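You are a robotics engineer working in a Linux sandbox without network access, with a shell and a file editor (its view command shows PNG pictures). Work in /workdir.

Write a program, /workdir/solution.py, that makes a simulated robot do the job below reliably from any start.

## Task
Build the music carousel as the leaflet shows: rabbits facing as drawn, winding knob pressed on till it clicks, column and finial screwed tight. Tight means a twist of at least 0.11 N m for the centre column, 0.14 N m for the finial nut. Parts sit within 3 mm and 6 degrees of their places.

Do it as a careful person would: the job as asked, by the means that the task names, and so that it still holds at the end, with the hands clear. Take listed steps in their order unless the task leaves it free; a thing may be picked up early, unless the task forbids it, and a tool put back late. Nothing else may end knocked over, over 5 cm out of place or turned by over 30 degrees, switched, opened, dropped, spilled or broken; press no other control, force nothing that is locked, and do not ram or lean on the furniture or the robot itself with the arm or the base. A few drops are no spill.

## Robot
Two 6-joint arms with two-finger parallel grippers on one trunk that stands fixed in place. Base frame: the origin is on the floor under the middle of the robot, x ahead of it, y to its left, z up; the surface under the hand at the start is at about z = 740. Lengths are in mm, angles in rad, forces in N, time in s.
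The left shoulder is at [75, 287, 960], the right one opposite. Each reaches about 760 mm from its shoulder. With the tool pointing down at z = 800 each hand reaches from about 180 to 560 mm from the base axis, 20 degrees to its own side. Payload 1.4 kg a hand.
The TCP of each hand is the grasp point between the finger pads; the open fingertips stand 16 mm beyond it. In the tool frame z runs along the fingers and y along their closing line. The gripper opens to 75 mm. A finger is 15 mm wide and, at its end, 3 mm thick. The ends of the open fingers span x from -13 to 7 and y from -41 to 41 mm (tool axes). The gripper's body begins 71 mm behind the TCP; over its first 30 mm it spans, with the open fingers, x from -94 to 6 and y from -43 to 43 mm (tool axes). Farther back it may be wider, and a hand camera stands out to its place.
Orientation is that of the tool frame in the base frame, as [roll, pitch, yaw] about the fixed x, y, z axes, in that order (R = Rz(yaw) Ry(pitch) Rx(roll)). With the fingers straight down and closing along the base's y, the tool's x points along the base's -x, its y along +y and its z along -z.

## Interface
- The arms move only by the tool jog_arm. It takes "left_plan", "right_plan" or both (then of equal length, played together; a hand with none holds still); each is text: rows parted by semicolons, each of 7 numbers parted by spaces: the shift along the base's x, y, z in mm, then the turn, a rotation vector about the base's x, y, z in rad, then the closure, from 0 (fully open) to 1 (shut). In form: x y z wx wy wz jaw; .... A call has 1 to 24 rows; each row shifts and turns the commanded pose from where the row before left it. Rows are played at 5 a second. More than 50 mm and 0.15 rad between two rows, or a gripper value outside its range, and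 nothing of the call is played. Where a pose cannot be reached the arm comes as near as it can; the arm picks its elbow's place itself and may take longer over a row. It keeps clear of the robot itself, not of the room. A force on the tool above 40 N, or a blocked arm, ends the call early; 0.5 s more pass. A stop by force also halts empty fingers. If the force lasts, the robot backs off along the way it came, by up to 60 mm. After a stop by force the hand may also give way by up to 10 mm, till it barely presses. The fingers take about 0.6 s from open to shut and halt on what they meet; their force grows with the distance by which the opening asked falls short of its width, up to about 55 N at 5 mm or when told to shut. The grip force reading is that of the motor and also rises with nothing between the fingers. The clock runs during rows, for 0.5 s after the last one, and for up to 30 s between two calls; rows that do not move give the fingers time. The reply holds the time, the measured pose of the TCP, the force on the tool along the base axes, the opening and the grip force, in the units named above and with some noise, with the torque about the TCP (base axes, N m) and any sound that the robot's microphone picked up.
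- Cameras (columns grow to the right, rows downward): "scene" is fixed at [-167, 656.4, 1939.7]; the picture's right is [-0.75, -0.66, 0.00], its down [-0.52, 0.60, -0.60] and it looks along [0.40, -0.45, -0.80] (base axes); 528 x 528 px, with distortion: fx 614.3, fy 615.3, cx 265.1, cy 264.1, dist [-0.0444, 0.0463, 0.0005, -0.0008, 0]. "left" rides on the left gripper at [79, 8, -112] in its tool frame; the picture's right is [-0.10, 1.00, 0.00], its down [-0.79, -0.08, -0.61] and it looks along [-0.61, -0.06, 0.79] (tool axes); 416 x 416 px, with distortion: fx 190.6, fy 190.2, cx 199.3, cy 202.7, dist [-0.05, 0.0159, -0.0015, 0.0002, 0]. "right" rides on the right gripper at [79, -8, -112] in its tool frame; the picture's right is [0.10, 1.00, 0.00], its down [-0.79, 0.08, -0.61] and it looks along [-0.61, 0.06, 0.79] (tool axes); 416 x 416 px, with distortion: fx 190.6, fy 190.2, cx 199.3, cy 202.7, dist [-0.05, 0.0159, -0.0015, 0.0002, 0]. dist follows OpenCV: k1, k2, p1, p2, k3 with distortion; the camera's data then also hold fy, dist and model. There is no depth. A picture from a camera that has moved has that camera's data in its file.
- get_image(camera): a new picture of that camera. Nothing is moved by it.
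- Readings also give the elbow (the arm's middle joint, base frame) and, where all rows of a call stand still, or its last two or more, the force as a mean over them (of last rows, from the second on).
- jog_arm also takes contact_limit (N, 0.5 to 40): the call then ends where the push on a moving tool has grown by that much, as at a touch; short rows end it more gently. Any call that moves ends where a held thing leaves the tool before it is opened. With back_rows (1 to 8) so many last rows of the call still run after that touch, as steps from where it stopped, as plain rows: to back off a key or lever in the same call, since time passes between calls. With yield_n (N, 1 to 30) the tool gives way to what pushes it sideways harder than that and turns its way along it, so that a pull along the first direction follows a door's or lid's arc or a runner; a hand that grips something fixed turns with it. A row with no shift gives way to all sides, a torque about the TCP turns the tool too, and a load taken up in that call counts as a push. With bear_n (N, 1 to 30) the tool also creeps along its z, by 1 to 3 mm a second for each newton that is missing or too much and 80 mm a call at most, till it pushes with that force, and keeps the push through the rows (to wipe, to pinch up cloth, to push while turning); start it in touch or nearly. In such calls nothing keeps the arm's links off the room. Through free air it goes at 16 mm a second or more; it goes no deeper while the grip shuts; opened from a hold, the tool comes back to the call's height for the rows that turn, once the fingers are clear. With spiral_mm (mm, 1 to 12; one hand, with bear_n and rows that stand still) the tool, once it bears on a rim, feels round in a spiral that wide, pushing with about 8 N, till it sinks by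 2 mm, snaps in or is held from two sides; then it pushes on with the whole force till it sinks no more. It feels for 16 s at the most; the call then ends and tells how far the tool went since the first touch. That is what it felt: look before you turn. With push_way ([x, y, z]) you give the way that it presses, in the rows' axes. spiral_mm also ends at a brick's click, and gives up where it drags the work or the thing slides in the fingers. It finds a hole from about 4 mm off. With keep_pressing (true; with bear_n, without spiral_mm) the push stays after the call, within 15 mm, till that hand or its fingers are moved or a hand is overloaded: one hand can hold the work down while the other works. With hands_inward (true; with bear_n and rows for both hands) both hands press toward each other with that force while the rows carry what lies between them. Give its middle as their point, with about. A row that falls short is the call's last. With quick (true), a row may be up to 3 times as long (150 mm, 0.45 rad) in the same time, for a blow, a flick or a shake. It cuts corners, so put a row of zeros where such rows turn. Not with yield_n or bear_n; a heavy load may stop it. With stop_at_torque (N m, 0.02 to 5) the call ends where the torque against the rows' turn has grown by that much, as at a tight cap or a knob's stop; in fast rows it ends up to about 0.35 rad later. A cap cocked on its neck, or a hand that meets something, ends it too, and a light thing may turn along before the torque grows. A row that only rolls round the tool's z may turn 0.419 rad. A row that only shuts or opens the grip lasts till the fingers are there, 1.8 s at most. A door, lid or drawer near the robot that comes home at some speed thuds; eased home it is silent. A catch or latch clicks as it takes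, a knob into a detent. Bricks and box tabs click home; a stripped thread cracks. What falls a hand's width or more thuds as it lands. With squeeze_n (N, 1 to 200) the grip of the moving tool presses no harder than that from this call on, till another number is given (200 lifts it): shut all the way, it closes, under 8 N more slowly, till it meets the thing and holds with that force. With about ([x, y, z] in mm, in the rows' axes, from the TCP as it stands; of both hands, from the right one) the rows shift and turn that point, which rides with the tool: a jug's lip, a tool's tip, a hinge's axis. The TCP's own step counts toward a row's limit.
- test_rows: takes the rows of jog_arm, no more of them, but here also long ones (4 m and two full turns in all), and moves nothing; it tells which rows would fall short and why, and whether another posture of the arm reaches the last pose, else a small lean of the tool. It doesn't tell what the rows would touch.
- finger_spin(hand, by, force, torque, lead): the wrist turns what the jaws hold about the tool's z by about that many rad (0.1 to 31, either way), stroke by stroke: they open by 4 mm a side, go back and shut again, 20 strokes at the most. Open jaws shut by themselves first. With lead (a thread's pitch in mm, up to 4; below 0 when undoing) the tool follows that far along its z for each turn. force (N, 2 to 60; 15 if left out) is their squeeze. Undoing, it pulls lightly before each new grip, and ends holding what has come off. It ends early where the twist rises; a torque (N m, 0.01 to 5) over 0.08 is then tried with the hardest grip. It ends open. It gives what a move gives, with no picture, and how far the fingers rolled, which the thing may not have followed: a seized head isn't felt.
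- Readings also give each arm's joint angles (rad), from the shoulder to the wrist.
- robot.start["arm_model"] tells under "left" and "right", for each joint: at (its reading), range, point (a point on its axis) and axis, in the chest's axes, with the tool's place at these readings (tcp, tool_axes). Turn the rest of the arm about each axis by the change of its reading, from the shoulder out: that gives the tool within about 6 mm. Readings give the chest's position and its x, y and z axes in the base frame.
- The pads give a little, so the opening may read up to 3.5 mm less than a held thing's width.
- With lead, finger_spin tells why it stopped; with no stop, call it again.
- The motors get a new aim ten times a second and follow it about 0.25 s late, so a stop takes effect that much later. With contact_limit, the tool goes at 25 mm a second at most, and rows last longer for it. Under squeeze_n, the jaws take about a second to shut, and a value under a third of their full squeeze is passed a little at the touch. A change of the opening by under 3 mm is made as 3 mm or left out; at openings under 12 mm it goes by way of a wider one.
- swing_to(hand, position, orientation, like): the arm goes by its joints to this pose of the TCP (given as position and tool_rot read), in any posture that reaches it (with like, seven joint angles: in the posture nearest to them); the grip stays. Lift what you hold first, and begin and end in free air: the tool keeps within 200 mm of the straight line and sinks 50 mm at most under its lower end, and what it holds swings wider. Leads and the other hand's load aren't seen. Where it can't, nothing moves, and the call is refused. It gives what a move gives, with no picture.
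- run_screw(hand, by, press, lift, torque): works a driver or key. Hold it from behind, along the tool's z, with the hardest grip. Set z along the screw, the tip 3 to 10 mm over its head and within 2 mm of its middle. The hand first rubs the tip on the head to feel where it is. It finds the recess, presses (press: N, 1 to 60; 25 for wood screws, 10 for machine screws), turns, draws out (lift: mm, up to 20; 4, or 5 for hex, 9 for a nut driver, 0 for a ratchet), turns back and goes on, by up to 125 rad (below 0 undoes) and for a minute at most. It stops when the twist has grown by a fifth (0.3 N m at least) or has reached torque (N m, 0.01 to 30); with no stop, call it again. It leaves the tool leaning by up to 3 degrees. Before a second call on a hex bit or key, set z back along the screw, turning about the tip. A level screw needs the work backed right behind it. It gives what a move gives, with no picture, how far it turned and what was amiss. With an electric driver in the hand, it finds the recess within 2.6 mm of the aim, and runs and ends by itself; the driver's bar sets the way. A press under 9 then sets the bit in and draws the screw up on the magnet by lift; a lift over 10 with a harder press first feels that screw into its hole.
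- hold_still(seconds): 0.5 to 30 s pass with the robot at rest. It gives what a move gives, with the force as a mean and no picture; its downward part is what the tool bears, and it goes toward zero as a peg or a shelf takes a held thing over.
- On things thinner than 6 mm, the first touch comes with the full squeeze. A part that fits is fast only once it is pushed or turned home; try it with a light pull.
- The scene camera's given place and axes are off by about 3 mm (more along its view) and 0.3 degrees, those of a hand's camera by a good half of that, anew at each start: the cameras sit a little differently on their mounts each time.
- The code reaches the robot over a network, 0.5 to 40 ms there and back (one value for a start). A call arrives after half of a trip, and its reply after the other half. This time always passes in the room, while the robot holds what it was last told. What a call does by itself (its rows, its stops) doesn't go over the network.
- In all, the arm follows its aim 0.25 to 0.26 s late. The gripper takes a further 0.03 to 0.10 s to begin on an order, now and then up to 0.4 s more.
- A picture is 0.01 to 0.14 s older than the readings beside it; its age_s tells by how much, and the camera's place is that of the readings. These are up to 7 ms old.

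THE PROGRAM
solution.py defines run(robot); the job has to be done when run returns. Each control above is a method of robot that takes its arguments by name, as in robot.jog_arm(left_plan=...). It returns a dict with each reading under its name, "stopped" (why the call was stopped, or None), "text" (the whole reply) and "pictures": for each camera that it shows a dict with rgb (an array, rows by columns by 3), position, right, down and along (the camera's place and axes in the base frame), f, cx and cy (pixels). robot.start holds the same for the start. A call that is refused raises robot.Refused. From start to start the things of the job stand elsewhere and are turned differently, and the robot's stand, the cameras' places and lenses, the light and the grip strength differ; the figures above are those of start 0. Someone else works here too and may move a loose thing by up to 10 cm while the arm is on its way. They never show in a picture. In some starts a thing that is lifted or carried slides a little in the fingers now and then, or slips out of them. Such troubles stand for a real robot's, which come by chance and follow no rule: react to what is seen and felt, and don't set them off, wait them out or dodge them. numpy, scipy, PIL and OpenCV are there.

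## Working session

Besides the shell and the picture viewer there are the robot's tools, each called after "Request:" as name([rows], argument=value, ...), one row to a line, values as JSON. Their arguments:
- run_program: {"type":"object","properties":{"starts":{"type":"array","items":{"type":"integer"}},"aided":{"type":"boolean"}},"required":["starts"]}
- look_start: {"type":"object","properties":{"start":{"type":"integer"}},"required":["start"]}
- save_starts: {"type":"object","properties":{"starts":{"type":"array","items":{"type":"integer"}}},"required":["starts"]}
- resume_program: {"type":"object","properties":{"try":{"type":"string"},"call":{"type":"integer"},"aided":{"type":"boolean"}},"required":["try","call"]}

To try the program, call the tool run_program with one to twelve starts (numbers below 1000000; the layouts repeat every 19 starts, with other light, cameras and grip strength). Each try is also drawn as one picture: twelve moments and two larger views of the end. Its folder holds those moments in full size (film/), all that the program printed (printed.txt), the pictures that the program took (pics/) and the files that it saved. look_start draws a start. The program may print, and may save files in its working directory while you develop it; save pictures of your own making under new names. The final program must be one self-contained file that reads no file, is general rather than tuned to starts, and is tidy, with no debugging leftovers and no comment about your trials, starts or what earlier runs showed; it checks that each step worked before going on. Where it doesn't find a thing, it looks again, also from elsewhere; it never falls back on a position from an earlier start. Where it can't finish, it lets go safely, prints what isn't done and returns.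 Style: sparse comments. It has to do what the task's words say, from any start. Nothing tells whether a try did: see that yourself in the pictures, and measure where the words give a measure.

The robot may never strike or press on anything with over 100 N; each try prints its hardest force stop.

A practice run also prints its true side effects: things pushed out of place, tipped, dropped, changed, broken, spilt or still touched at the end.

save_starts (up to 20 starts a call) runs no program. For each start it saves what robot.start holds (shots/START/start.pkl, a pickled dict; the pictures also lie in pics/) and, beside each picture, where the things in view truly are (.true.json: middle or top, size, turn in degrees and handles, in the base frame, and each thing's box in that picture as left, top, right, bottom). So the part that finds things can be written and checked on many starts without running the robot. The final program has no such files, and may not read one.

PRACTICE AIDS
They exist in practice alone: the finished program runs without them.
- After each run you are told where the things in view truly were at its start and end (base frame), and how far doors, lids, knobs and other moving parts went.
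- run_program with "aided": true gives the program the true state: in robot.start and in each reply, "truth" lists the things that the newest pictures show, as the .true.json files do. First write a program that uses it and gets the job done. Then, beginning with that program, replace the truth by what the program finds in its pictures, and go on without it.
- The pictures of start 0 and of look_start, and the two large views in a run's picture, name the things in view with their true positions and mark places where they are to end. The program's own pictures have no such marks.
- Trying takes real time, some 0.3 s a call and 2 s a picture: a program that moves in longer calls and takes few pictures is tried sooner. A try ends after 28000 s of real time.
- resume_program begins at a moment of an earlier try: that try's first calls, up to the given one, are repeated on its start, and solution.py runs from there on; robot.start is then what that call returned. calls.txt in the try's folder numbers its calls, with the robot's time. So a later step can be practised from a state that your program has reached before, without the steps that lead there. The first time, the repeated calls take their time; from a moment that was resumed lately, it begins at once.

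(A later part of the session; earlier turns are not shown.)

```bash
cd /workdir && wc dev/p*.py && cat dev/p0_head.py dev/p1_shape.py dev/p2_parts.py
```

```text
    93    280   1989 dev/p0_head.py
   127    970   6381 dev/p1_shape.py
   115   1020   6484 dev/p2_parts.py
   136    949   6853 dev/p3_view.py
    73    439   2913 dev/p4_kin.py
   194   1135   9365 dev/p5_world.py
   229   1663  12694 dev/p6_find.py
   175   1011   8653 dev/p7_arm.py
   760   4659  39114 dev/p8_job.py
    15     38    414 dev/p9_run.py
    18     77    860 dev/pi.py
    26    109   1692 dev/pl.py
    58    150   5303 dev/pm.py
  2019  12500 102715 total
"""Builds the music carousel of the leaflet, guided by models fitted to the pictures."""
from collections import namedtuple
from copy import copy
from functools import cached_property, lru_cache
from itertools import product

import cv2
import numpy as np
from scipy.linalg import block_diag
from scipy.spatial import ConvexHull
from scipy.spatial.transform import Rotation

TABLE = 740.0
PLATFORM = (155.0, 905.0)  # the front and the top of the robot's own body
DEG = np.pi / 180


# ---------------------------------------------------------------- poses

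def rot(v):
    return cv2.Rodrigues(np.array(v, float))[0]


def rotvec(R):
    return Rotation.from_matrix(R).as_rotvec()


def pose(R, p):
    T = np.eye(4)
    T[:3, :3], T[:3, 3] = R, p
    return T


def at(x=0.0, y=0.0, z=0.0, yaw=0.0):
    return pose(rot([0, 0, yaw]), [x, y, z])


def inv(T):
    return pose(T[:3, :3].T, -T[:3, :3].T @ T[:3, 3])


def apply(T, P):
    return np.asarray(P, float) @ T[:3, :3].T + T[:3, 3]


def yaw_of(T):
    return np.arctan2(T[1, 0] - T[0, 1], T[0, 0] + T[1, 1])


def lean(T):
    return np.arccos(np.clip(T[2, 2], -1, 1))


def lies(T):
    return lean(T) > 50 * DEG


def above(T, height):
    return at(z=height) @ T


def upright(T):
    return at(*T[:3, 3], yaw_of(T))


def flat(R):
    """R, tipped till the axis that is nearest to the vertical is vertical."""
    k = np.abs(R[2]).argmax()
    return rot(np.cross(R[:, k], [0, 0, np.sign(R[2, k])])) @ R


def wrap(a, period=2 * np.pi):
    return (a + period / 2) % period - period / 2


def nudged(T, d):
    """T shifted by d[:3] and turned by d[3:] about its own origin, in the outer axes."""
    return pose(rot(d[3:]) @ T[:3, :3], T[:3, 3] + d[:3])


def gap(A, B):
    """The nudge that takes B to A."""
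    return np.r_[A[:3, 3] - B[:3, 3], rotvec(A[:3, :3] @ B[:3, :3].T)]


def norm(v):
    return float(np.linalg.norm(v))


def unit(v):
    return v / np.maximum(np.linalg.norm(v, axis=-1, keepdims=True), 1e-9)


# ---------------------------------------------------------------- shapes

class Shape:
    """A rigid thing made of turned profiles and convex blocks."""

    def __init__(self):
        self.cones, self.hulls, self.circles, self.lines = [], [], [], []
        self.corners = []

    def turned(self, colour, profile, x=0.0, y=0.0, creases=None):
        """Profile points (r, z) run up the outside and inward over the top."""
        for a, b in zip(profile, profile[1:]):
            self.cones.append((x, y, *a, *b, *colour))
        for i, (r, z) in enumerate(profile):
            if r > 0 and (creases is None or i in creases):
                self.circles.append((x, y, r, z))
            self.corners += [(x + r * np.cos(a), y + r * np.sin(a), z) for a in np.arange(12) * np.pi / 6]
        return self

    def tube(self, colour, outer, inner, z0, z1, x=0.0, y=0.0):
        self.turned(colour, [(outer, z0), (outer, z1), (inner, z1)], x, y)
        if inner:
            self.turned(np.multiply(colour, 0.35), [(inner, z1), (inner, z0), (0, z0 + 0.01)], x, y, creases=())
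        return self

    def block(self, colour, points, edges=True):
        P = np.array(points, float)
        planes = ConvexHull(P).equations
        planes = planes[np.sort(np.unique(planes.round(3) + 0.0, axis=0, return_index=True)[1])]
        self.hulls.append((planes, colour))
        on = (np.abs(P @ planes[:, :3].T + planes[:, 3]) < 0.02).astype(int)
        if edges:
            self.lines += [(P[i], P[j]) for i, j in zip(*np.nonzero(np.triu(on @ on.T >= 2, 1)))]
        self.corners += list(P)
        return self

    def box(self, colour, a, b, z0, z1, T=np.eye(4), edges=True):
        corners = [(x, y, z) for x in (-a / 2, a / 2) for y in (-b / 2, b / 2) for z in (z0, z1)]
        return self.block(colour, apply(T, corners), edges)

    def frame(self, colour, a, b, wall, z0, z1, T=np.eye(4)):
        """Four walls round an opening of a by b."""
        for s in (-1, 1):
            self.box(colour, a + 2 * wall, wall, z0, z1, T @ at(0, s * (b + wall) / 2), False)
            self.box(colour, wall, b, z0, z1, T @ at(s * (a + wall) / 2), False)
        for w in (0, wall):
            ring = [(sx * (a / 2 + w), sy * (b / 2 + w)) for sx, sy in ((-1, -1), (1, -1), (1, 1), (-1, 1))]
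            for p, q in zip(ring, ring[1:] + ring[:1]):
                for line in ([(*p, z0), (*q, z0)], [(*p, z1), (*q, z1)], [(*p, z0), (*p, z1)]):
                    self.lines.append(tuple(apply(T, line)))
        return self

    @cached_property
    def ball(self):
        lo, hi = np.min(self.corners, 0), np.max(self.corners, 0)
        return (lo + hi) / 2, norm(hi - lo) / 2

    @cached_property
    def outline(self):
        return np.vstack([self.edges(np.array([0, 0, 500.0]), 5)[0], self.corners])

    def distance(self, P):
        """About how far each point lies outside the shape."""
        d = np.full(len(P), np.inf)
        for x, y, r0, z0, r1, z1, *_ in self.cones:
            if z1 > z0 + 0.05:
                side = np.hypot(P[:, 0] - x, P[:, 1] - y) - np.interp(P[:, 2], (z0, z1), (r0, r1))
                end = np.maximum(z0 - P[:, 2], P[:, 2] - z1)
                d = np.minimum(d, np.where((side > 0) & (end > 0), np.hypot(side, end), np.maximum(side, end)))
        for planes, _ in self.hulls:
            d = np.minimum(d, (P @ planes[:, :3].T + planes[:, 3]).max(1))
        return d

    def edges(self, eye, step):
        """Points and tangents along the creases and along the outline as seen from eye."""
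        lines = list(self.lines)
        for x, y, r0, z0, r1, z1, *_ in self.cones:
            if abs(z1 - z0) > 0.5:
                c = (r0 + (r1 - r0) * (eye[2] - z0) / (z1 - z0)) / (np.hypot(eye[0] - x, eye[1] - y) + 1e-9)
                for s in (-1, 1) if abs(c) < 1 else ():
                    a = np.arctan2(eye[1] - y, eye[0] - x) + s * np.arccos(c)
                    u, o = np.array([np.cos(a), np.sin(a), 0]), np.array([x, y, 0])
                    lines.append((o + r0 * u + [0, 0, z0], o + r1 * u + [0, 0, z1]))
        P, T = [], []
        for p, q in lines:
            n = int(norm(q - p) / step + 0.613)
            P.append(p + (q - p) * ((np.arange(n) + 0.5) / max(n, 1))[:, None])
            T.append(np.tile(unit(q - p), (n, 1)))
        for x, y, r, z in self.circles:
            n = int(2 * np.pi * r / step) + 3
            a = np.arange(n) * 2 * np.pi / n
            P.append(np.c_[x + r * np.cos(a), y + r * np.sin(a), np.full(n, z)])
            T.append(np.c_[-np.sin(a), np.cos(a), np.zeros(n)])
        return np.vstack(P), np.vstack(T)

    def cast(self, eye, D):
        """Distance, normal and colour where the rays from eye along D first meet the shape."""
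        far, N, C = np.full(len(D), np.inf), np.zeros((len(D), 3)), np.zeros((len(D), 3))
        for x, y, r0, z0, r1, z1, *colour in self.cones:
            ox, oy = eye[0] - x, eye[1] - y
            if abs(z1 - z0) < 0.05:
                t = (z0 - eye[2]) / (D[:, 2] + 1e-12)
                r = np.hypot(ox + t * D[:, 0], oy + t * D[:, 1])
                ok = (r >= min(r0, r1)) & (r <= max(r0, r1))
            else:
                k = (r1 - r0) / (z1 - z0)
                re = r0 + k * (eye[2] - z0)
                a = D[:, 0] ** 2 + D[:, 1] ** 2 - (k * D[:, 2]) ** 2 + 1e-12
                b = ox * D[:, 0] + oy * D[:, 1] - re * k * D[:, 2]
                disc = b * b - a * (ox * ox + oy * oy - re * re)
                t = (-b - np.sign(z1 - z0) * np.sqrt(np.abs(disc))) / a
                z = eye[2] + t * D[:, 2]
                ok = (disc > 0) & (z >= min(z0, z1)) & (z <= max(z0, z1))
            i = np.nonzero(ok & (t > 0) & (t < far))[0]
            if len(i):
                radial = unit(np.c_[ox + t[i] * D[i, 0], oy + t[i] * D[i, 1]])
                far[i], N[i], C[i] = t[i], unit(np.c_[radial * (z1 - z0), np.full(len(i), r0 - r1)]), colour
        for planes, colour in self.hulls:
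            toward = D @ planes[:, :3].T + 1e-12
            t = -(planes[:, :3] @ eye + planes[:, 3]) / toward
            enter = np.where(toward < 0, t, -np.inf)
            t_in = enter.max(1)
            i = np.nonzero((t_in < np.where(toward > 0, t, np.inf).min(1)) & (t_in > 0) & (t_in < far))[0]
            far[i], N[i], C[i] = t_in[i], planes[enter[i].argmax(1), :3], colour
        return far, N, C




# ---------------------------------------------------------------- the kit and the gripper

PINE, WALNUT, MAPLE, BARK = (205, 172, 118), (92, 62, 48), (185, 145, 85), (60, 42, 30)
BRASS, STEEL, AMBER, WHITE = (190, 138, 35), (135, 124, 108), (215, 148, 30), (215, 210, 195)
GREEN, FIR, PINK, BLUE, SLATE = (135, 190, 115), (38, 95, 48), (200, 105, 130), (100, 120, 135), (80, 95, 108)
DARK = (45, 44, 40)

SPINDLE, PIN, SHAFT = (20, 0), (-28, -17), (-58, -28)
TREES = ((-74, 18), (-52, 55))
SADDLES = [at(yaw=k * np.pi / 2) @ at(0, -36) for k in range(4)]
SOCKETS = [at(yaw=(k + 0.5) * np.pi / 2) @ at(49) for k in range(4)]

# What lies where on each tray.
LAYOUT = {
    "base tray": [("movement", 115, -105), ("large gear", -45, -95), ("small gear", 40, -100), ("deck", -50, 60),
                  ("tree", 110, 20), ("tree", 110, 90), ("knob", -125, -100)],
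    "top tray": [("turntable", -85, 75), ("column", 122, -110), ("canopy", 60, 75), ("finial", 130, -15)]
    + [("rabbit", -115 + 65 * k, -45) for k in range(4)] + [("pole", -115 + 55 * k, -110) for k in range(4)],
}


def tray_shape(name):
    s = Shape().box(BLUE, 312, 292, 0, 5, edges=False)
    rim = [(0, 0), (0, 10.1), (1.2, 11.3), (2.8, 11.3), (4, 10.1), (4, 0)]
    for side in (-1, 1):
        s.block(BLUE, [(end * 146, side * (150 - u), z) for u, z in rim for end in (-1, 1)])
        s.block(BLUE, [(side * (160 - u), end * 136, z) for u, z in rim for end in (-1, 1)])
    s.lines = [(p, q) for p, q in s.lines if norm(p - q) > 50]
    cups = {"tree": (8, 5, 5, 13.5), "pole": (8, 5.4, 5, 17), "column": (15, 12.4, 5, 14.7)}
    for kind, x, y in LAYOUT[name]:
        if kind in cups:
            s.tube(SLATE, *cups[kind], x, y)
        elif kind == "rabbit":
            s.frame(SLATE, 27, 13.2, 2.3, 5, 12, at(x, y))
    return s


def kit_shapes():
    S = {name: tray_shape(name) for name in LAYOUT}
    s = S["case"] = Shape().frame(WALNUT, 174, 134, 8, 0, 44).box(WALNUT, 174, 134, 0, 8)
    s.turned(BRASS, [(7.8, 8), (7.8, 26), (3.7, 26), (3.7, 88.5), (2.2, 90), (0, 90)], *SPINDLE)
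    s.turned(BRASS, [(4.9, 8), (4.9, 26), (2.7, 26), (2.7, 39), (1.7, 40), (0, 40)], *PIN)
    s.frame(MAPLE, 44.5, 36.9, 2.4, 8, 12.5, at(*SHAFT))
    s = S["movement"] = Shape().box((85, 80, 75), 41.2, 33.4, 0, 15.2).box(STEEL, 41.1, 33.3, 15, 15.25, edges=False)
    s.tube(BRASS, 10, 0, 18, 21.8).turned((170, 160, 145), [(2.9, 21.8), (2.9, 55.5), (1.9, 56.5), (0, 56.5)])
    S["small gear"] = Shape().turned(WHITE, [(21.5, 0), (21.5, 3.9), (7.9, 3.9)]).tube(WHITE, 7.9, 2.7, 3.9, 15)
    S["large gear"] = Shape().turned(AMBER, [(29, 0), (29, 3.7), (9.2, 3.7)]).tube(AMBER, 9.2, 4.2, 3.7, 15)
    s = S["deck"] = Shape().box(GREEN, 190, 150, 6, 11).tube(MAPLE, 12.9, 4.3, 11, 22, *SPINDLE)
    s.turned((30, 40, 25), [(4.4, 11.02), (0, 11.02)], *SHAFT)
    for place in TREES:
        s.tube(BARK, 7.8, 4, 11, 19, *place)
    s = S["tree"] = Shape().turned(BARK, [(0, 0), (4.2, 0), (4.2, 16)], creases=())
    s.turned(FIR, [(4.2, 16), (9, 16), (11.3, 20), (11.3, 33.5), (5, 46.8), (0, 49)], creases=(1,))
    s = S["knob"] = Shape().turned(BRASS, [(3, 0), (11.1, 0), (11.1, 15.4), (9.7, 17), (0, 17)])
    s.turned(BARK, [(0, 0), (3, 0)], creases=())
    s = S["turntable"] = Shape().turned((150, 85, 85), [(58.1, 0), (58.1, 6)])
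    s.turned(MAPLE, [(58.1, 6), (11, 6)], creases=()).tube(MAPLE, 11, 4.1, 6, 18)
    for saddle, socket in zip(SADDLES, SOCKETS):
        s.frame(PINK, 24.9, 11, 3.1, 6, 12.8, saddle).tube(BRASS, 7.1, 3.9, 6, 16.4, *socket[:2, 3])
    s = S["column"] = Shape().turned(PINK, [(10.9, 58), (10.9, 71.6), (3.9, 71.6)])
    s.turned(PINK, [(0, 0), (10.9, 0)], creases=())
    bands = (0, 12, 18, 32, 38, 52, 58)
    for k in range(6):
        s.turned(WHITE if k % 2 else PINK, [(10.9, bands[k]), (10.9, bands[k + 1])], creases=(0,))
    s.turned((140, 100, 25), [(3.9, 71.6), (3.9, 94.4), (2.9, 95.4), (0, 95.4)], creases=(1,))
    s = S["rabbit"] = Shape().box((165, 125, 65), 24.2, 9.7, 0, 11.6).box(PINK, 9, 10.7, 22, 30.4, at(-3.8))
    for outline in ([(-12.5, 12), (-13, 24), (-9, 29.5), (2, 30), (10.5, 24), (10, 12)],
                    [(-13, 15), (-18, 18), (-18, 20), (-13, 21.5)],
                    [(2, 30), (5, 33.5), (10.5, 35), (14, 33.5), (18, 29.5), (17.5, 26.5), (10.5, 24)],
                    [(5, 33.5), (2.5, 43), (4, 45), (9.5, 44.5), (10.5, 35)]):
        s.block(WHITE, [(x, y, z) for x, z in outline for y in (-5, 5)])
    S["pole"] = Shape().turned(BRASS, [(0, 0), (3.6, 0), (3.6, 67.2), (2.8, 68), (0, 68)], creases=(1, 2))
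    s = S["canopy"] = Shape().turned((210, 160, 165), [(60, 0), (60, 10.8), (11.2, 24.6)])
    s.tube(PINK, 11.2, 4.2, 24.6, 34.8)
    S["finial"] = Shape().turned(BRASS, [(0, 0), (10.3, 0), (10.3, 11.7), (2.4, 25.4), (0, 25.4)])
    return S


SHAPES = kit_shapes()

# A finger's sections in the tool frame: z, x of the back edge, y of the inner and of the outer face.
FINGER = np.array([(13.6, -4, -0.2, 2.7), (0, -19.1, 0.4, 5.2), (-12, -28.6, 0.9, 7.2), (-30, -43.6, 1.6, 14.5),
                   (-42, -53.3, 2.1, 19.6), (-50, -68, 2.5, 22.9), (-56, -94, 2.7, 23.7), (-63.3, -94, 3, 24.5)])
FRONT, TIP = 6.5, 16.0


def finger_shape(side, carriage):
    s = Shape()
    levels = [[(x, side * y, z) for x in (FRONT, back) for y in ys] for z, back, *ys in FINGER]
    for lower, upper in zip(levels, levels[1:]):
        s.block(DARK, lower + upper)
    if carriage:
        s.box(DARK, 48.5, 60.6, -69.5, -63.2, at(-19.8, -5.2 * side))
    return s


def palm_shape(side):
    s = Shape().box(DARK, 86, 81.6, -80, -70.6, at(-45, -2.7 * side)).box(DARK, 70, 73.4, -86.9, -80, at(-43.4))
    return s.turned(DARK, [(28.4, -170), (28.4, -86.9)], -44)


@lru_cache(64)
def gripper_points(opening):
    """Points over the fingers, the palm, the wrist and the camera, to keep clear of things."""
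    P = []
    for z in np.arange(TIP, -65, -4):
        back, inner, outer = (np.interp(-z, -FINGER[:, 0], FINGER[:, k]) for k in (1, 2, 3))
        P += [(x, side * (opening / 2 + y), z) for side in (-1, 1) for y in (inner, outer)
              for x in np.linspace(back, FRONT, int((FRONT - back) / 6) + 2)]
    P += [(x, y, z) for x in np.linspace(-94, 6, 14) for y in np.linspace(-43, 43, 12) for z in (-64, -100)]
    P += [(x, y, z) for x in (-110, -44, 10) for y in (-45, 0, 45) for z in (-140, -190)]
    P += [(x, y, z) for x in (20, 45, 65, 80, 98) for y in (-22, 0, 22) for z in (-98, -130)]
    return np.array(P)
```

```bash
cd /workdir && cat dev/p3_view.py dev/p4_kin.py dev/p5_world.py
```

```text
# ---------------------------------------------------------------- pictures

OPPONENT = np.array([[1 / 3, 1 / 3, 1 / 3], [1.5, -1.5, 0], [0.7, 0.7, -1.4]])
UNKNOWN = -2


def sample(image, uv):
    flat = np.asarray(uv, np.float32).reshape(-1, 2)
    padded = np.resize(flat, (len(flat) // 1024 + 1, 1024, 2))
    got = cv2.remap(image, padded, None, cv2.INTER_LINEAR, borderMode=cv2.BORDER_REPLICATE)
    return got.reshape(-1, 3)[:len(flat)].reshape(*np.shape(uv)[:-1], 3)


class View:
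    """A picture with its lens and its colour gradients."""

    def __init__(self, picture, smooth=0.7):
        self.rgb = np.asarray(picture["rgb"], np.float32)
        self.size = np.array(self.rgb.shape[1::-1])
        self.f = np.array([picture["f"], picture.get("fy", picture["f"])])
        self.c = np.array([picture["cx"], picture["cy"]])
        self.dist = np.array(picture.get("dist", np.zeros(5)), float)
        u, _, vt = np.linalg.svd(np.array([picture[k] for k in ("right", "down", "along")], float).T)
        self.given = pose(u @ vt, picture["position"])
        self.mean = cv2.GaussianBlur(self.rgb, (0, 0), 2.5) + 14
        self.fine, self.wide = self.gradients(smooth), self.gradients(1.6)

    def gradients(self, sigma):
        soft = cv2.GaussianBlur(self.rgb, (0, 0), sigma)
        return [cv2.Scharr(soft, cv2.CV_32F, dx, 1 - dx, scale=1 / 32) for dx in (1, 0)]

    def project(self, P):
        """Pixels of points in the camera's frame."""
        x, y = np.moveaxis(np.clip(P[..., :2] / np.maximum(P[..., 2:], 1e-3), -1.8, 1.8), -1, 0)
        k1, k2, p1, p2, k3 = self.dist
        r2 = x * x + y * y
        s = 1 + r2 * (k1 + r2 * (k2 + r2 * k3))
        return self.c + self.f * np.stack([x * s + 2 * p1 * x * y + p2 * (r2 + 2 * x * x),
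                                           y * s + 2 * p2 * x * y + p1 * (r2 + 2 * y * y)], -1)

    def rays(self, uv):
        P = np.c_[(uv - self.c) / self.f, np.ones(len(uv))]
        for _ in range(6):
            P[:, :2] += (uv - self.project(P)) / self.f
        return unit(P)

    def inside(self, uv, margin=4):
        return np.all((uv > margin) & (uv < self.size - 1 - margin), -1)

    def across(self, gradients, uv, e):
        """How well the colour step at uv, across each edge of e, agrees with the expected one."""
        g = sample(gradients[0], uv) * e.normal[:, :1] + sample(gradients[1], uv) * e.normal[:, 1:]
        return (g / sample(self.mean, e.uv if gradients is self.fine else uv)) @ OPPONENT.T


def trace(items, camera, D):
    """Distance, shaded colour and item index for rays D (camera's frame); items are (shape, pose) pairs."""
    eye, D = camera[:3, 3], D @ camera[:3, :3].T
    far = np.where(D[:, 2] < -0.02, (TABLE - eye[2]) / np.minimum(D[:, 2], -0.02), 1e5)
    colour, up = np.tile(np.array(PINE, float), (len(D), 1)), np.ones(len(D))
    who = np.full(len(D), -1)
    for k, (shape, T) in enumerate(items):
        middle, radius = shape.ball
        o = apply(T, middle) - eye
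        i = np.nonzero(o @ o - np.maximum(D @ o, 0) ** 2 < radius ** 2)[0]
        if len(i):
            t, N, C = shape.cast(apply(inv(T), eye), D[i] @ T[:3, :3])
            near = t < far[i] + 0.01
            i = i[near]
            far[i], colour[i], up[i], who[i] = t[near], C[near], N[near] @ T[2, :3], k
    return far, colour * (0.66 + 0.34 * up[:, None]), who


class Edges:
    """The edge points of the wanted items that a camera should see, with the colour step across each."""

    def __init__(self, view, camera, items, wanted, spacing=2.5):
        parts = []
        for k in wanted:
            shape, T = items[k]
            eye = apply(inv(T), camera[:3, 3])
            step = spacing * max(norm(eye - shape.ball[0]), 100) / view.f[0]
            P, tangent = shape.edges(eye, step)
            C = inv(camera) @ T
            parts.append(np.c_[np.full(len(P), k), np.arange(len(P)), np.full(len(P), step), P, apply(C, P),
                               apply(C, P + 0.1 * tangent)])
        A = np.vstack(parts)
        A = A[(A[:, 8] > 20) & view.inside(view.project(A[:, 6:9]))]
        uv = view.project(A[:, 6:9])
        along = view.project(A[:, 9:12]) - uv
        distance = np.linalg.norm(A[:, 6:9], axis=1)
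        normal = unit(along)[:, ::-1] * [1, -1]
        offsets = np.array([0.25, 1.0, -1.0, 3.0, -3.0, -0.25])[:, None, None]
        far, colour, who = trace(items, camera, view.rays((uv + offsets * normal).reshape(-1, 2)))
        far, colour, who = far.reshape(6, -1), colour.reshape(6, -1, 3), who.reshape(6, -1)
        step = (colour[1] - colour[2]) / ((colour[1] + colour[2]) / 2 + 14) @ OPPONENT.T
        size = np.linalg.norm(step, axis=1)
        own = who == A[:, 0]
        covered = ((far < distance - 4) & ~own & (who >= 0)).any(0)
        keep = (np.maximum(far[0], far[5]) > distance - 1) & ~covered & (size > 0.15) & (own[1] | own[2])
        keep &= np.linalg.norm(along, axis=1) > 0.03 * view.f[0] / distance
        rival = sum(np.linalg.norm((colour[a] - colour[b]) / (colour[a] + 14) @ OPPONENT.T, axis=1)
                    for a, b in ((1, 3), (2, 4)))
        self.item, self.index, self.step = A[keep, 0].astype(int), A[keep, 1].astype(int), A[keep, 2]
        self.point, self.uv, self.normal = A[keep, 3:6], uv[keep], normal[keep]
        self.way, self.size = unit(step[keep]), size[keep]
        self.trust = (np.minimum(size / 0.6, 1) / (1 + 1.5 * rival / np.maximum(size, 0.1)))[keep]

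    def subset(self, chosen):
        few = copy(self)
        few.__dict__ = {name: value[chosen] for name, value in vars(self).items()}
        return few

    def agreement(self, g):
        along = (g * self.way).sum(-1)
        return along - 0.4 * np.sqrt(np.maximum((g * g).sum(-1) - along ** 2, 0))

    def score(self, view, uv):
        """From 0 to 1 for each point: whether its edge shows at uv."""
        s = self.agreement(view.across(view.wide, uv, self))
        return np.clip(s / (0.03 + 0.09 * self.size), -0.3, 1) * view.inside(uv, 1)

    def match(self, view, uv, reach):
        """The offset along each normal from uv to the edge in the picture, and its weight."""
        d = np.arange(-reach - 0.5, reach + 0.6, 0.5)
        g = view.across(view.fine, uv + d[:, None, None] * self.normal, self)
        s, a = self.agreement(g), (g * self.way).sum(-1)
        peak = (a[1:-1] >= a[:-2]) & (a[1:-1] > a[2:])
        merit = peak * np.maximum(s[1:-1], 0) * np.exp(-0.7 * (d[1:-1, None] / reach) ** 2)
        k, i = merit.argmax(0) + 1, np.arange(len(uv))
        curve = np.minimum(a[k - 1, i] - 2 * a[k, i] + a[k + 1, i], -1e-9)
        offset = d[k] + np.clip(0.25 * (a[k - 1, i] - a[k + 1, i]) / curve, -0.3, 0.3)
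        strength = np.clip((s[k, i] - 0.012) / (0.02 + 0.08 * self.size), 0, 1)
        return offset, self.trust * strength * (merit[k - 1, i] > 0)


# ---------------------------------------------------------------- arm geometry

SIDE = {"left": -1, "right": 1}
FOREARM = np.hypot(245, 60)
LOW = np.array([-2.5, -1.45, 0.45, -1.45, -1.45, -1.98])
HIGH = np.array([2.5, 1.97, 2.97, 1.45, 1.45, 1.98])
STIFFNESS = np.array([80.0, 80, 80, 10, 10, 10]) * 1000
MASSES = (0.0, 1.47, 0.98, 0.47, 0.40, 0.75)


def tool_axes(yaw, tilt):
    """Fingers down, leaning forward by tilt, the camera behind them."""
    return rot([0, 0, yaw]) @ rot([0, np.pi - tilt, 0])


def chain(hand, q):
    """The tool's pose, and the joints' points and axes."""
    p, R = np.array([60, -300 * SIDE[hand], 960.0]), np.eye(3)
    points, axes = [], []
    for angle, k, link in zip(q, (2, 1, 1, 1, 0, 2),
                              ([20, 0, 0], [0, 0, 264], [-60, 0, 245], [0, 0, 74], [0, 0, 0], [44, 0, 166.3])):
        points.append(p)
        axes.append(R[:, k])
        R = R @ rot(np.eye(3)[k] * angle)
        p = p + R @ link
    return pose(R, p), np.array(points), np.array(axes)


def forward(hand, q):
    return chain(hand, q)[0]


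def jacobian(hand, q, point=None):
    T, points, axes = chain(hand, q)
    return np.vstack([np.cross(axes, (T[:3, 3] if point is None else point) - points).T, axes.T])


def joints(hand, T):
    """Joint angles for a tool pose; the arm is stretched toward a pose that it can't reach."""
    c = apply(T, [-44, 0, -166.3]) - [60, -300 * SIDE[hand], 960]
    heading = np.arctan2(c[1], c[0])
    M = rot([0, 0, -heading]) @ T[:3, :3]
    pitch = np.arctan2(M[0, 2], M[2, 2]) % (2 * np.pi)
    r, h = np.hypot(c[0], c[1]) - 20 - 74 * np.sin(pitch), c[2] - 74 * np.cos(pitch)
    bend = np.arccos(np.clip((r * r + h * h - 264 ** 2 - FOREARM ** 2) / (2 * 264 * FOREARM), -1, 1))
    shoulder = np.arctan2(r, h) - np.arctan2(FOREARM * np.sin(bend), 264 + FOREARM * np.cos(bend))
    elbow = bend + np.arctan2(60, 245)
    M = rot([0, -pitch, 0]) @ M
    sway = np.arctan2(-M[1, 2], M[2, 2])
    M = rot([-sway, 0, 0]) @ M
    return np.array([heading, shoulder, elbow, pitch - shoulder - elbow, sway, np.arctan2(M[1, 0], M[0, 0])])


def reach(hand, T, point=(0, 0, 0)):
    """Joint angles within their range. Where the arm falls short, the tool leans outward about its point."""
    q, pivot = joints(hand, T), at(*apply(T, point))
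    step = pivot @ pose(rot([0.01 * np.sin(q[0]), -0.01 * np.cos(q[0]), 0]), np.zeros(3)) @ inv(pivot)
    for _ in range(70):
        if q[2] >= LOW[2] and q[3] <= HIGH[3]:
            break
        T = step @ T
        q = joints(hand, T)
    return np.clip(q, LOW, HIGH)


def weight_torques(hand, q):
    T, points, axes = chain(hand, q)
    ends = np.vstack([points, apply(T, [-44, 0, -20])])
    middles = (ends[:-1] + ends[1:]) / 2
    return np.array([sum(axes[j] @ np.cross(middles[k] - points[j], [0, 0, -0.00981 * MASSES[k]])
                         for k in range(j, 6)) for j in range(6)])




# ---------------------------------------------------------------- where things are

def spread(xy, z=0.03, tilt=0.02, yaw=0.0):
    """Standard deviations of a pose, from millimetres and degrees."""
    return np.array([xy, xy, z, tilt * DEG, tilt * DEG, yaw * DEG])


class Thing:
    """A part or a camera. Its pose is held in the frame of what carries it."""
    ESTIMATES = ("parent", "local", "shown", "seen")

    def __init__(self, kind, parent, local, shape=None):
        self.kind, self.parent, self.local, self.shape = kind, parent, local, shape or SHAPES.get(kind)
        self.index = np.arange(0)
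        self.shown, self.seen = 0.0, 0.0

    def pose(self):
        return self.local if self.parent is None else self.parent.pose() @ self.local

    def shift(self, d):
        self.local = nudged(self.local, d)

    def rides_on(self, other):
        return self is other or isinstance(self.parent, Thing) and self.parent.rides_on(other)

    def twists(self, size):
        """The motion about the base's origin for a unit change of each estimated number."""
        M = np.zeros((6, size)) if self.parent is None else self.parent.twists(size)
        if len(self.index):
            R = np.eye(3) if self.parent is None else self.parent.pose()[:3, :3]
            M[:, self.index] = np.block([[R, np.cross(self.pose()[:3, 3], R.T).T], [np.zeros((3, 3)), R]])
        return M


class World:
    """One Kalman filter over the things, the cameras and the arms' errors, fed with edges."""

    def __init__(self):
        self.nodes, self.things, self.cov = [], [], np.zeros((0, 0))
        self.random = np.random.default_rng(0)

    def enrol(self, node, sigma):
        node.index = len(self.cov) + np.arange(len(sigma))
        self.cov = block_diag(self.cov, np.diag(np.square(sigma)))
        self.nodes.append(node)
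        if getattr(node, "shape", None):
            self.things.append(node)
        return node

    def loosen(self, thing, sigma, pivot=None):
        """Allows for a shift, and for a turn about a pivot given in the carrier's frame."""
        A = np.diag(sigma)
        if pivot is not None:
            A[:3, 3:] = np.cross(A[3:, 3:], thing.local[:3, 3] - pivot).T
        self.cov[np.ix_(thing.index, thing.index)] += A @ A.T

    def put(self, thing, parent, local, sigma, pivot=None):
        thing.parent, thing.local = parent, local
        self.cov[thing.index] = self.cov[:, thing.index] = 0
        self.loosen(thing, sigma, pivot)

    def rest(self, part, T, sigma):
        """Takes a loose part to be at T, or just above or below that where it would rest on something."""
        P = apply(T, part.shape.outline)
        foot = P[P[:, 2] < P[:, 2].min() + 1].mean(0)
        others = [(thing.shape, thing.pose()) for thing in self.things if thing is not part]
        air = trace(others, at(*foot[:2], P[:, 2].min() + 6), np.array([[0, 0, -1.0]]))[0][0] - 6
        if abs(air) < 5:
            T, sigma = above(T, -air), sigma * [1, 1, 0.3 if lies(T) else 0.1, 1, 1, 1]
        self.put(part, None, T, sigma, foot)

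    def evolve(self, node, keep, sigma):
        """Lets a node's numbers fade to a share of themselves and take on new noise."""
        self.cov[node.index] *= keep[:, None]
        self.cov[:, node.index] *= keep
        self.cov[node.index, node.index] += np.square(sigma)

    def shift(self, d):
        for node in self.nodes:
            if d[node.index].any():
                node.shift(d[node.index])

    def linearise(self, view, camera, things, wanted):
        """The edges to expect, and how their pixels move with the estimated numbers."""
        eye, items = camera.pose(), [(t.shape, t.pose()) for t in things]
        e = Edges(view, eye, items, [things.index(t) for t in wanted])
        size = len(self.cov)
        J, own = np.zeros((len(e.uv), 2, size)), camera.twists(size)
        for k in np.unique(e.item):
            m = e.item == k
            P = apply(items[k][1], e.point[m])
            g = np.stack([view.project(apply(inv(eye), P + 0.01 * d)) - e.uv[m] for d in np.eye(3)], -1) / 0.01
            J[m] = np.concatenate([g, np.cross(P[:, None], g)], -1) @ (things[k].twists(size) - own)
        return e, J

    def search(self, view, e, J):
        """The likeliest change of the estimate, where it's too unsure for the edges to be matched at once."""
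        values, vectors = np.linalg.eigh(self.cov)
        root = vectors * np.sqrt(np.maximum(values, 0))
        share = e.trust / np.sqrt(20 + np.bincount(e.item, e.trust)[e.item])
        chosen = self.random.choice(len(share), min(260, len(share)), False, share / share.sum())
        few, A = e.subset(chosen), (J[chosen] @ root).reshape(-1, len(root))
        _, sizes, ways = np.linalg.svd(A / np.sqrt(len(chosen)), full_matrices=False)
        count = min(8, (sizes > 0.8).sum())
        if count == 0 or sizes[0] < 1.5:
            return np.zeros(len(root))
        sizes, ways = sizes[:count], ways[:count]
        A = A @ ways.T
        Z = self.random.normal(size=(int(min(6000, 100 * np.prod(1 + sizes[:3] / 2))), count)) * 1.3
        Z[0] = 0
        for pixels in (3.0, 2.0, 1.3, 0.8, 0.5, 0):
            merit = np.concatenate([few.score(view, few.uv + (z @ A.T).reshape(len(z), -1, 2)).sum(1)
                                    for z in np.array_split(Z, len(Z) // 300 + 1)]) - 0.5 * (Z ** 2).sum(1)
            best = Z[np.argsort(-merit)[:16]]
            Z = np.vstack([best, np.repeat(best, 25, 0)
                           + self.random.normal(size=(25 * len(best), count)) * np.minimum(pixels / sizes, 0.7)])
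        return root @ ways.T @ best[0]

    def observe(self, view, camera, wanted, screens=()):
        """Fits the estimate to a picture, and notes for each thing how much of it showed and matched."""
        things = self.things + list(screens)
        for thing in wanted:
            thing.shown = thing.seen = 0.0
        e, J = self.linearise(view, camera, things, wanted)
        if e.trust.sum() < 5:
            return
        moved = self.search(view, e, J)
        self.shift(moved)
        belief = np.ones(len(things))
        for reach in (4.0, 3.0, 2.0):
            e, J = self.linearise(view, camera, things, wanted)
            offset, weight = e.match(view, e.uv, reach)
            J = np.einsum("ni,nik->nk", e.normal, J)
            active = np.nonzero(np.abs(J).sum(0) > 1e-6)[0]
            J, P = J[:, active], self.cov[:, active]
            counted = weight * belief[e.item] / (1 + np.bincount(e.item, weight)[e.item] / 60) / 0.5 ** 2
            miss = offset
            for _ in range(5):
                w = counted / (1 + (miss / (0.3 * reach)) ** 2)
                H = J.T @ (J * w[:, None])
                gain = P @ np.linalg.inv(np.eye(len(active)) + H @ P[active])
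                total = gain @ (J.T @ (w * (offset + J @ moved[active])))
                miss = offset - J @ (total - moved)[active]
            self.shift(total - moved)
            moved = total
            shown = np.bincount(e.item, e.trust, len(things))
            seen = np.bincount(e.item, weight * (np.abs(miss) < 1.1), len(things)) / (shown + 1e-6)
            belief = np.clip((seen - 0.12) / 0.2, 0, 1)
        self.cov = self.cov - gain @ H @ P.T
        self.cov = (self.cov + self.cov.T) / 2
        for thing, a, b in zip(things, shown, seen):
            if thing in wanted:
                thing.shown, thing.seen = a, b

    def family(self, body):
        return [thing for thing in self.things if thing.rides_on(body)]

    def matched(self, body):
        """How much edge of a thing and its load the last picture should have shown, and how much it did."""
        return np.array([(t.shown, t.shown * t.seen) for t in self.family(body)]).sum(0)

    def save(self):
        return self.cov.copy(), [{name: getattr(node, name) for name in node.ESTIMATES} for node in self.nodes]

    def restore(self, saved):
        self.cov = saved[0].copy()
        for node, values in zip(self.nodes, saved[1]):
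            vars(node).update(values)

    def recheck(self, view, camera, screens, body, sigma, gain, least=0.35, pivot=None):
        """Tries whether a thing has moved by about sigma, and keeps that if gain times as much of it then fits."""
        saved, (expected, before), was = self.save(), self.matched(body), body.local
        self.loosen(body, sigma, pivot)
        self.observe(view, camera, self.family(body), screens)
        shown, seen = self.matched(body)
        better = seen > max(gain * before + 2, least * max(shown, 0.8 * expected))
        log("  moved" if better else "  stays", body.kind, before, seen, shown, gap(body.local, was) * [1, 1, 1, 57, 57, 57])
        if not better:
            self.restore(saved)
        return better

    def clearance(self, P, skip=()):
        """How near the points come to the table, to the robot's body or to a thing."""
        least = min(P[:, 2].min() - TABLE, (P[:, ::2] - PLATFORM).max(1).min())
        for thing in self.things:
            if thing not in skip:
                Q = apply(inv(thing.pose()), P)
                middle, radius = thing.shape.ball
                Q = Q[np.linalg.norm(Q - middle, axis=1) < radius + min(least, 40)]
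                if len(Q):
                    least = min(least, thing.shape.distance(Q).min())
        return least
```

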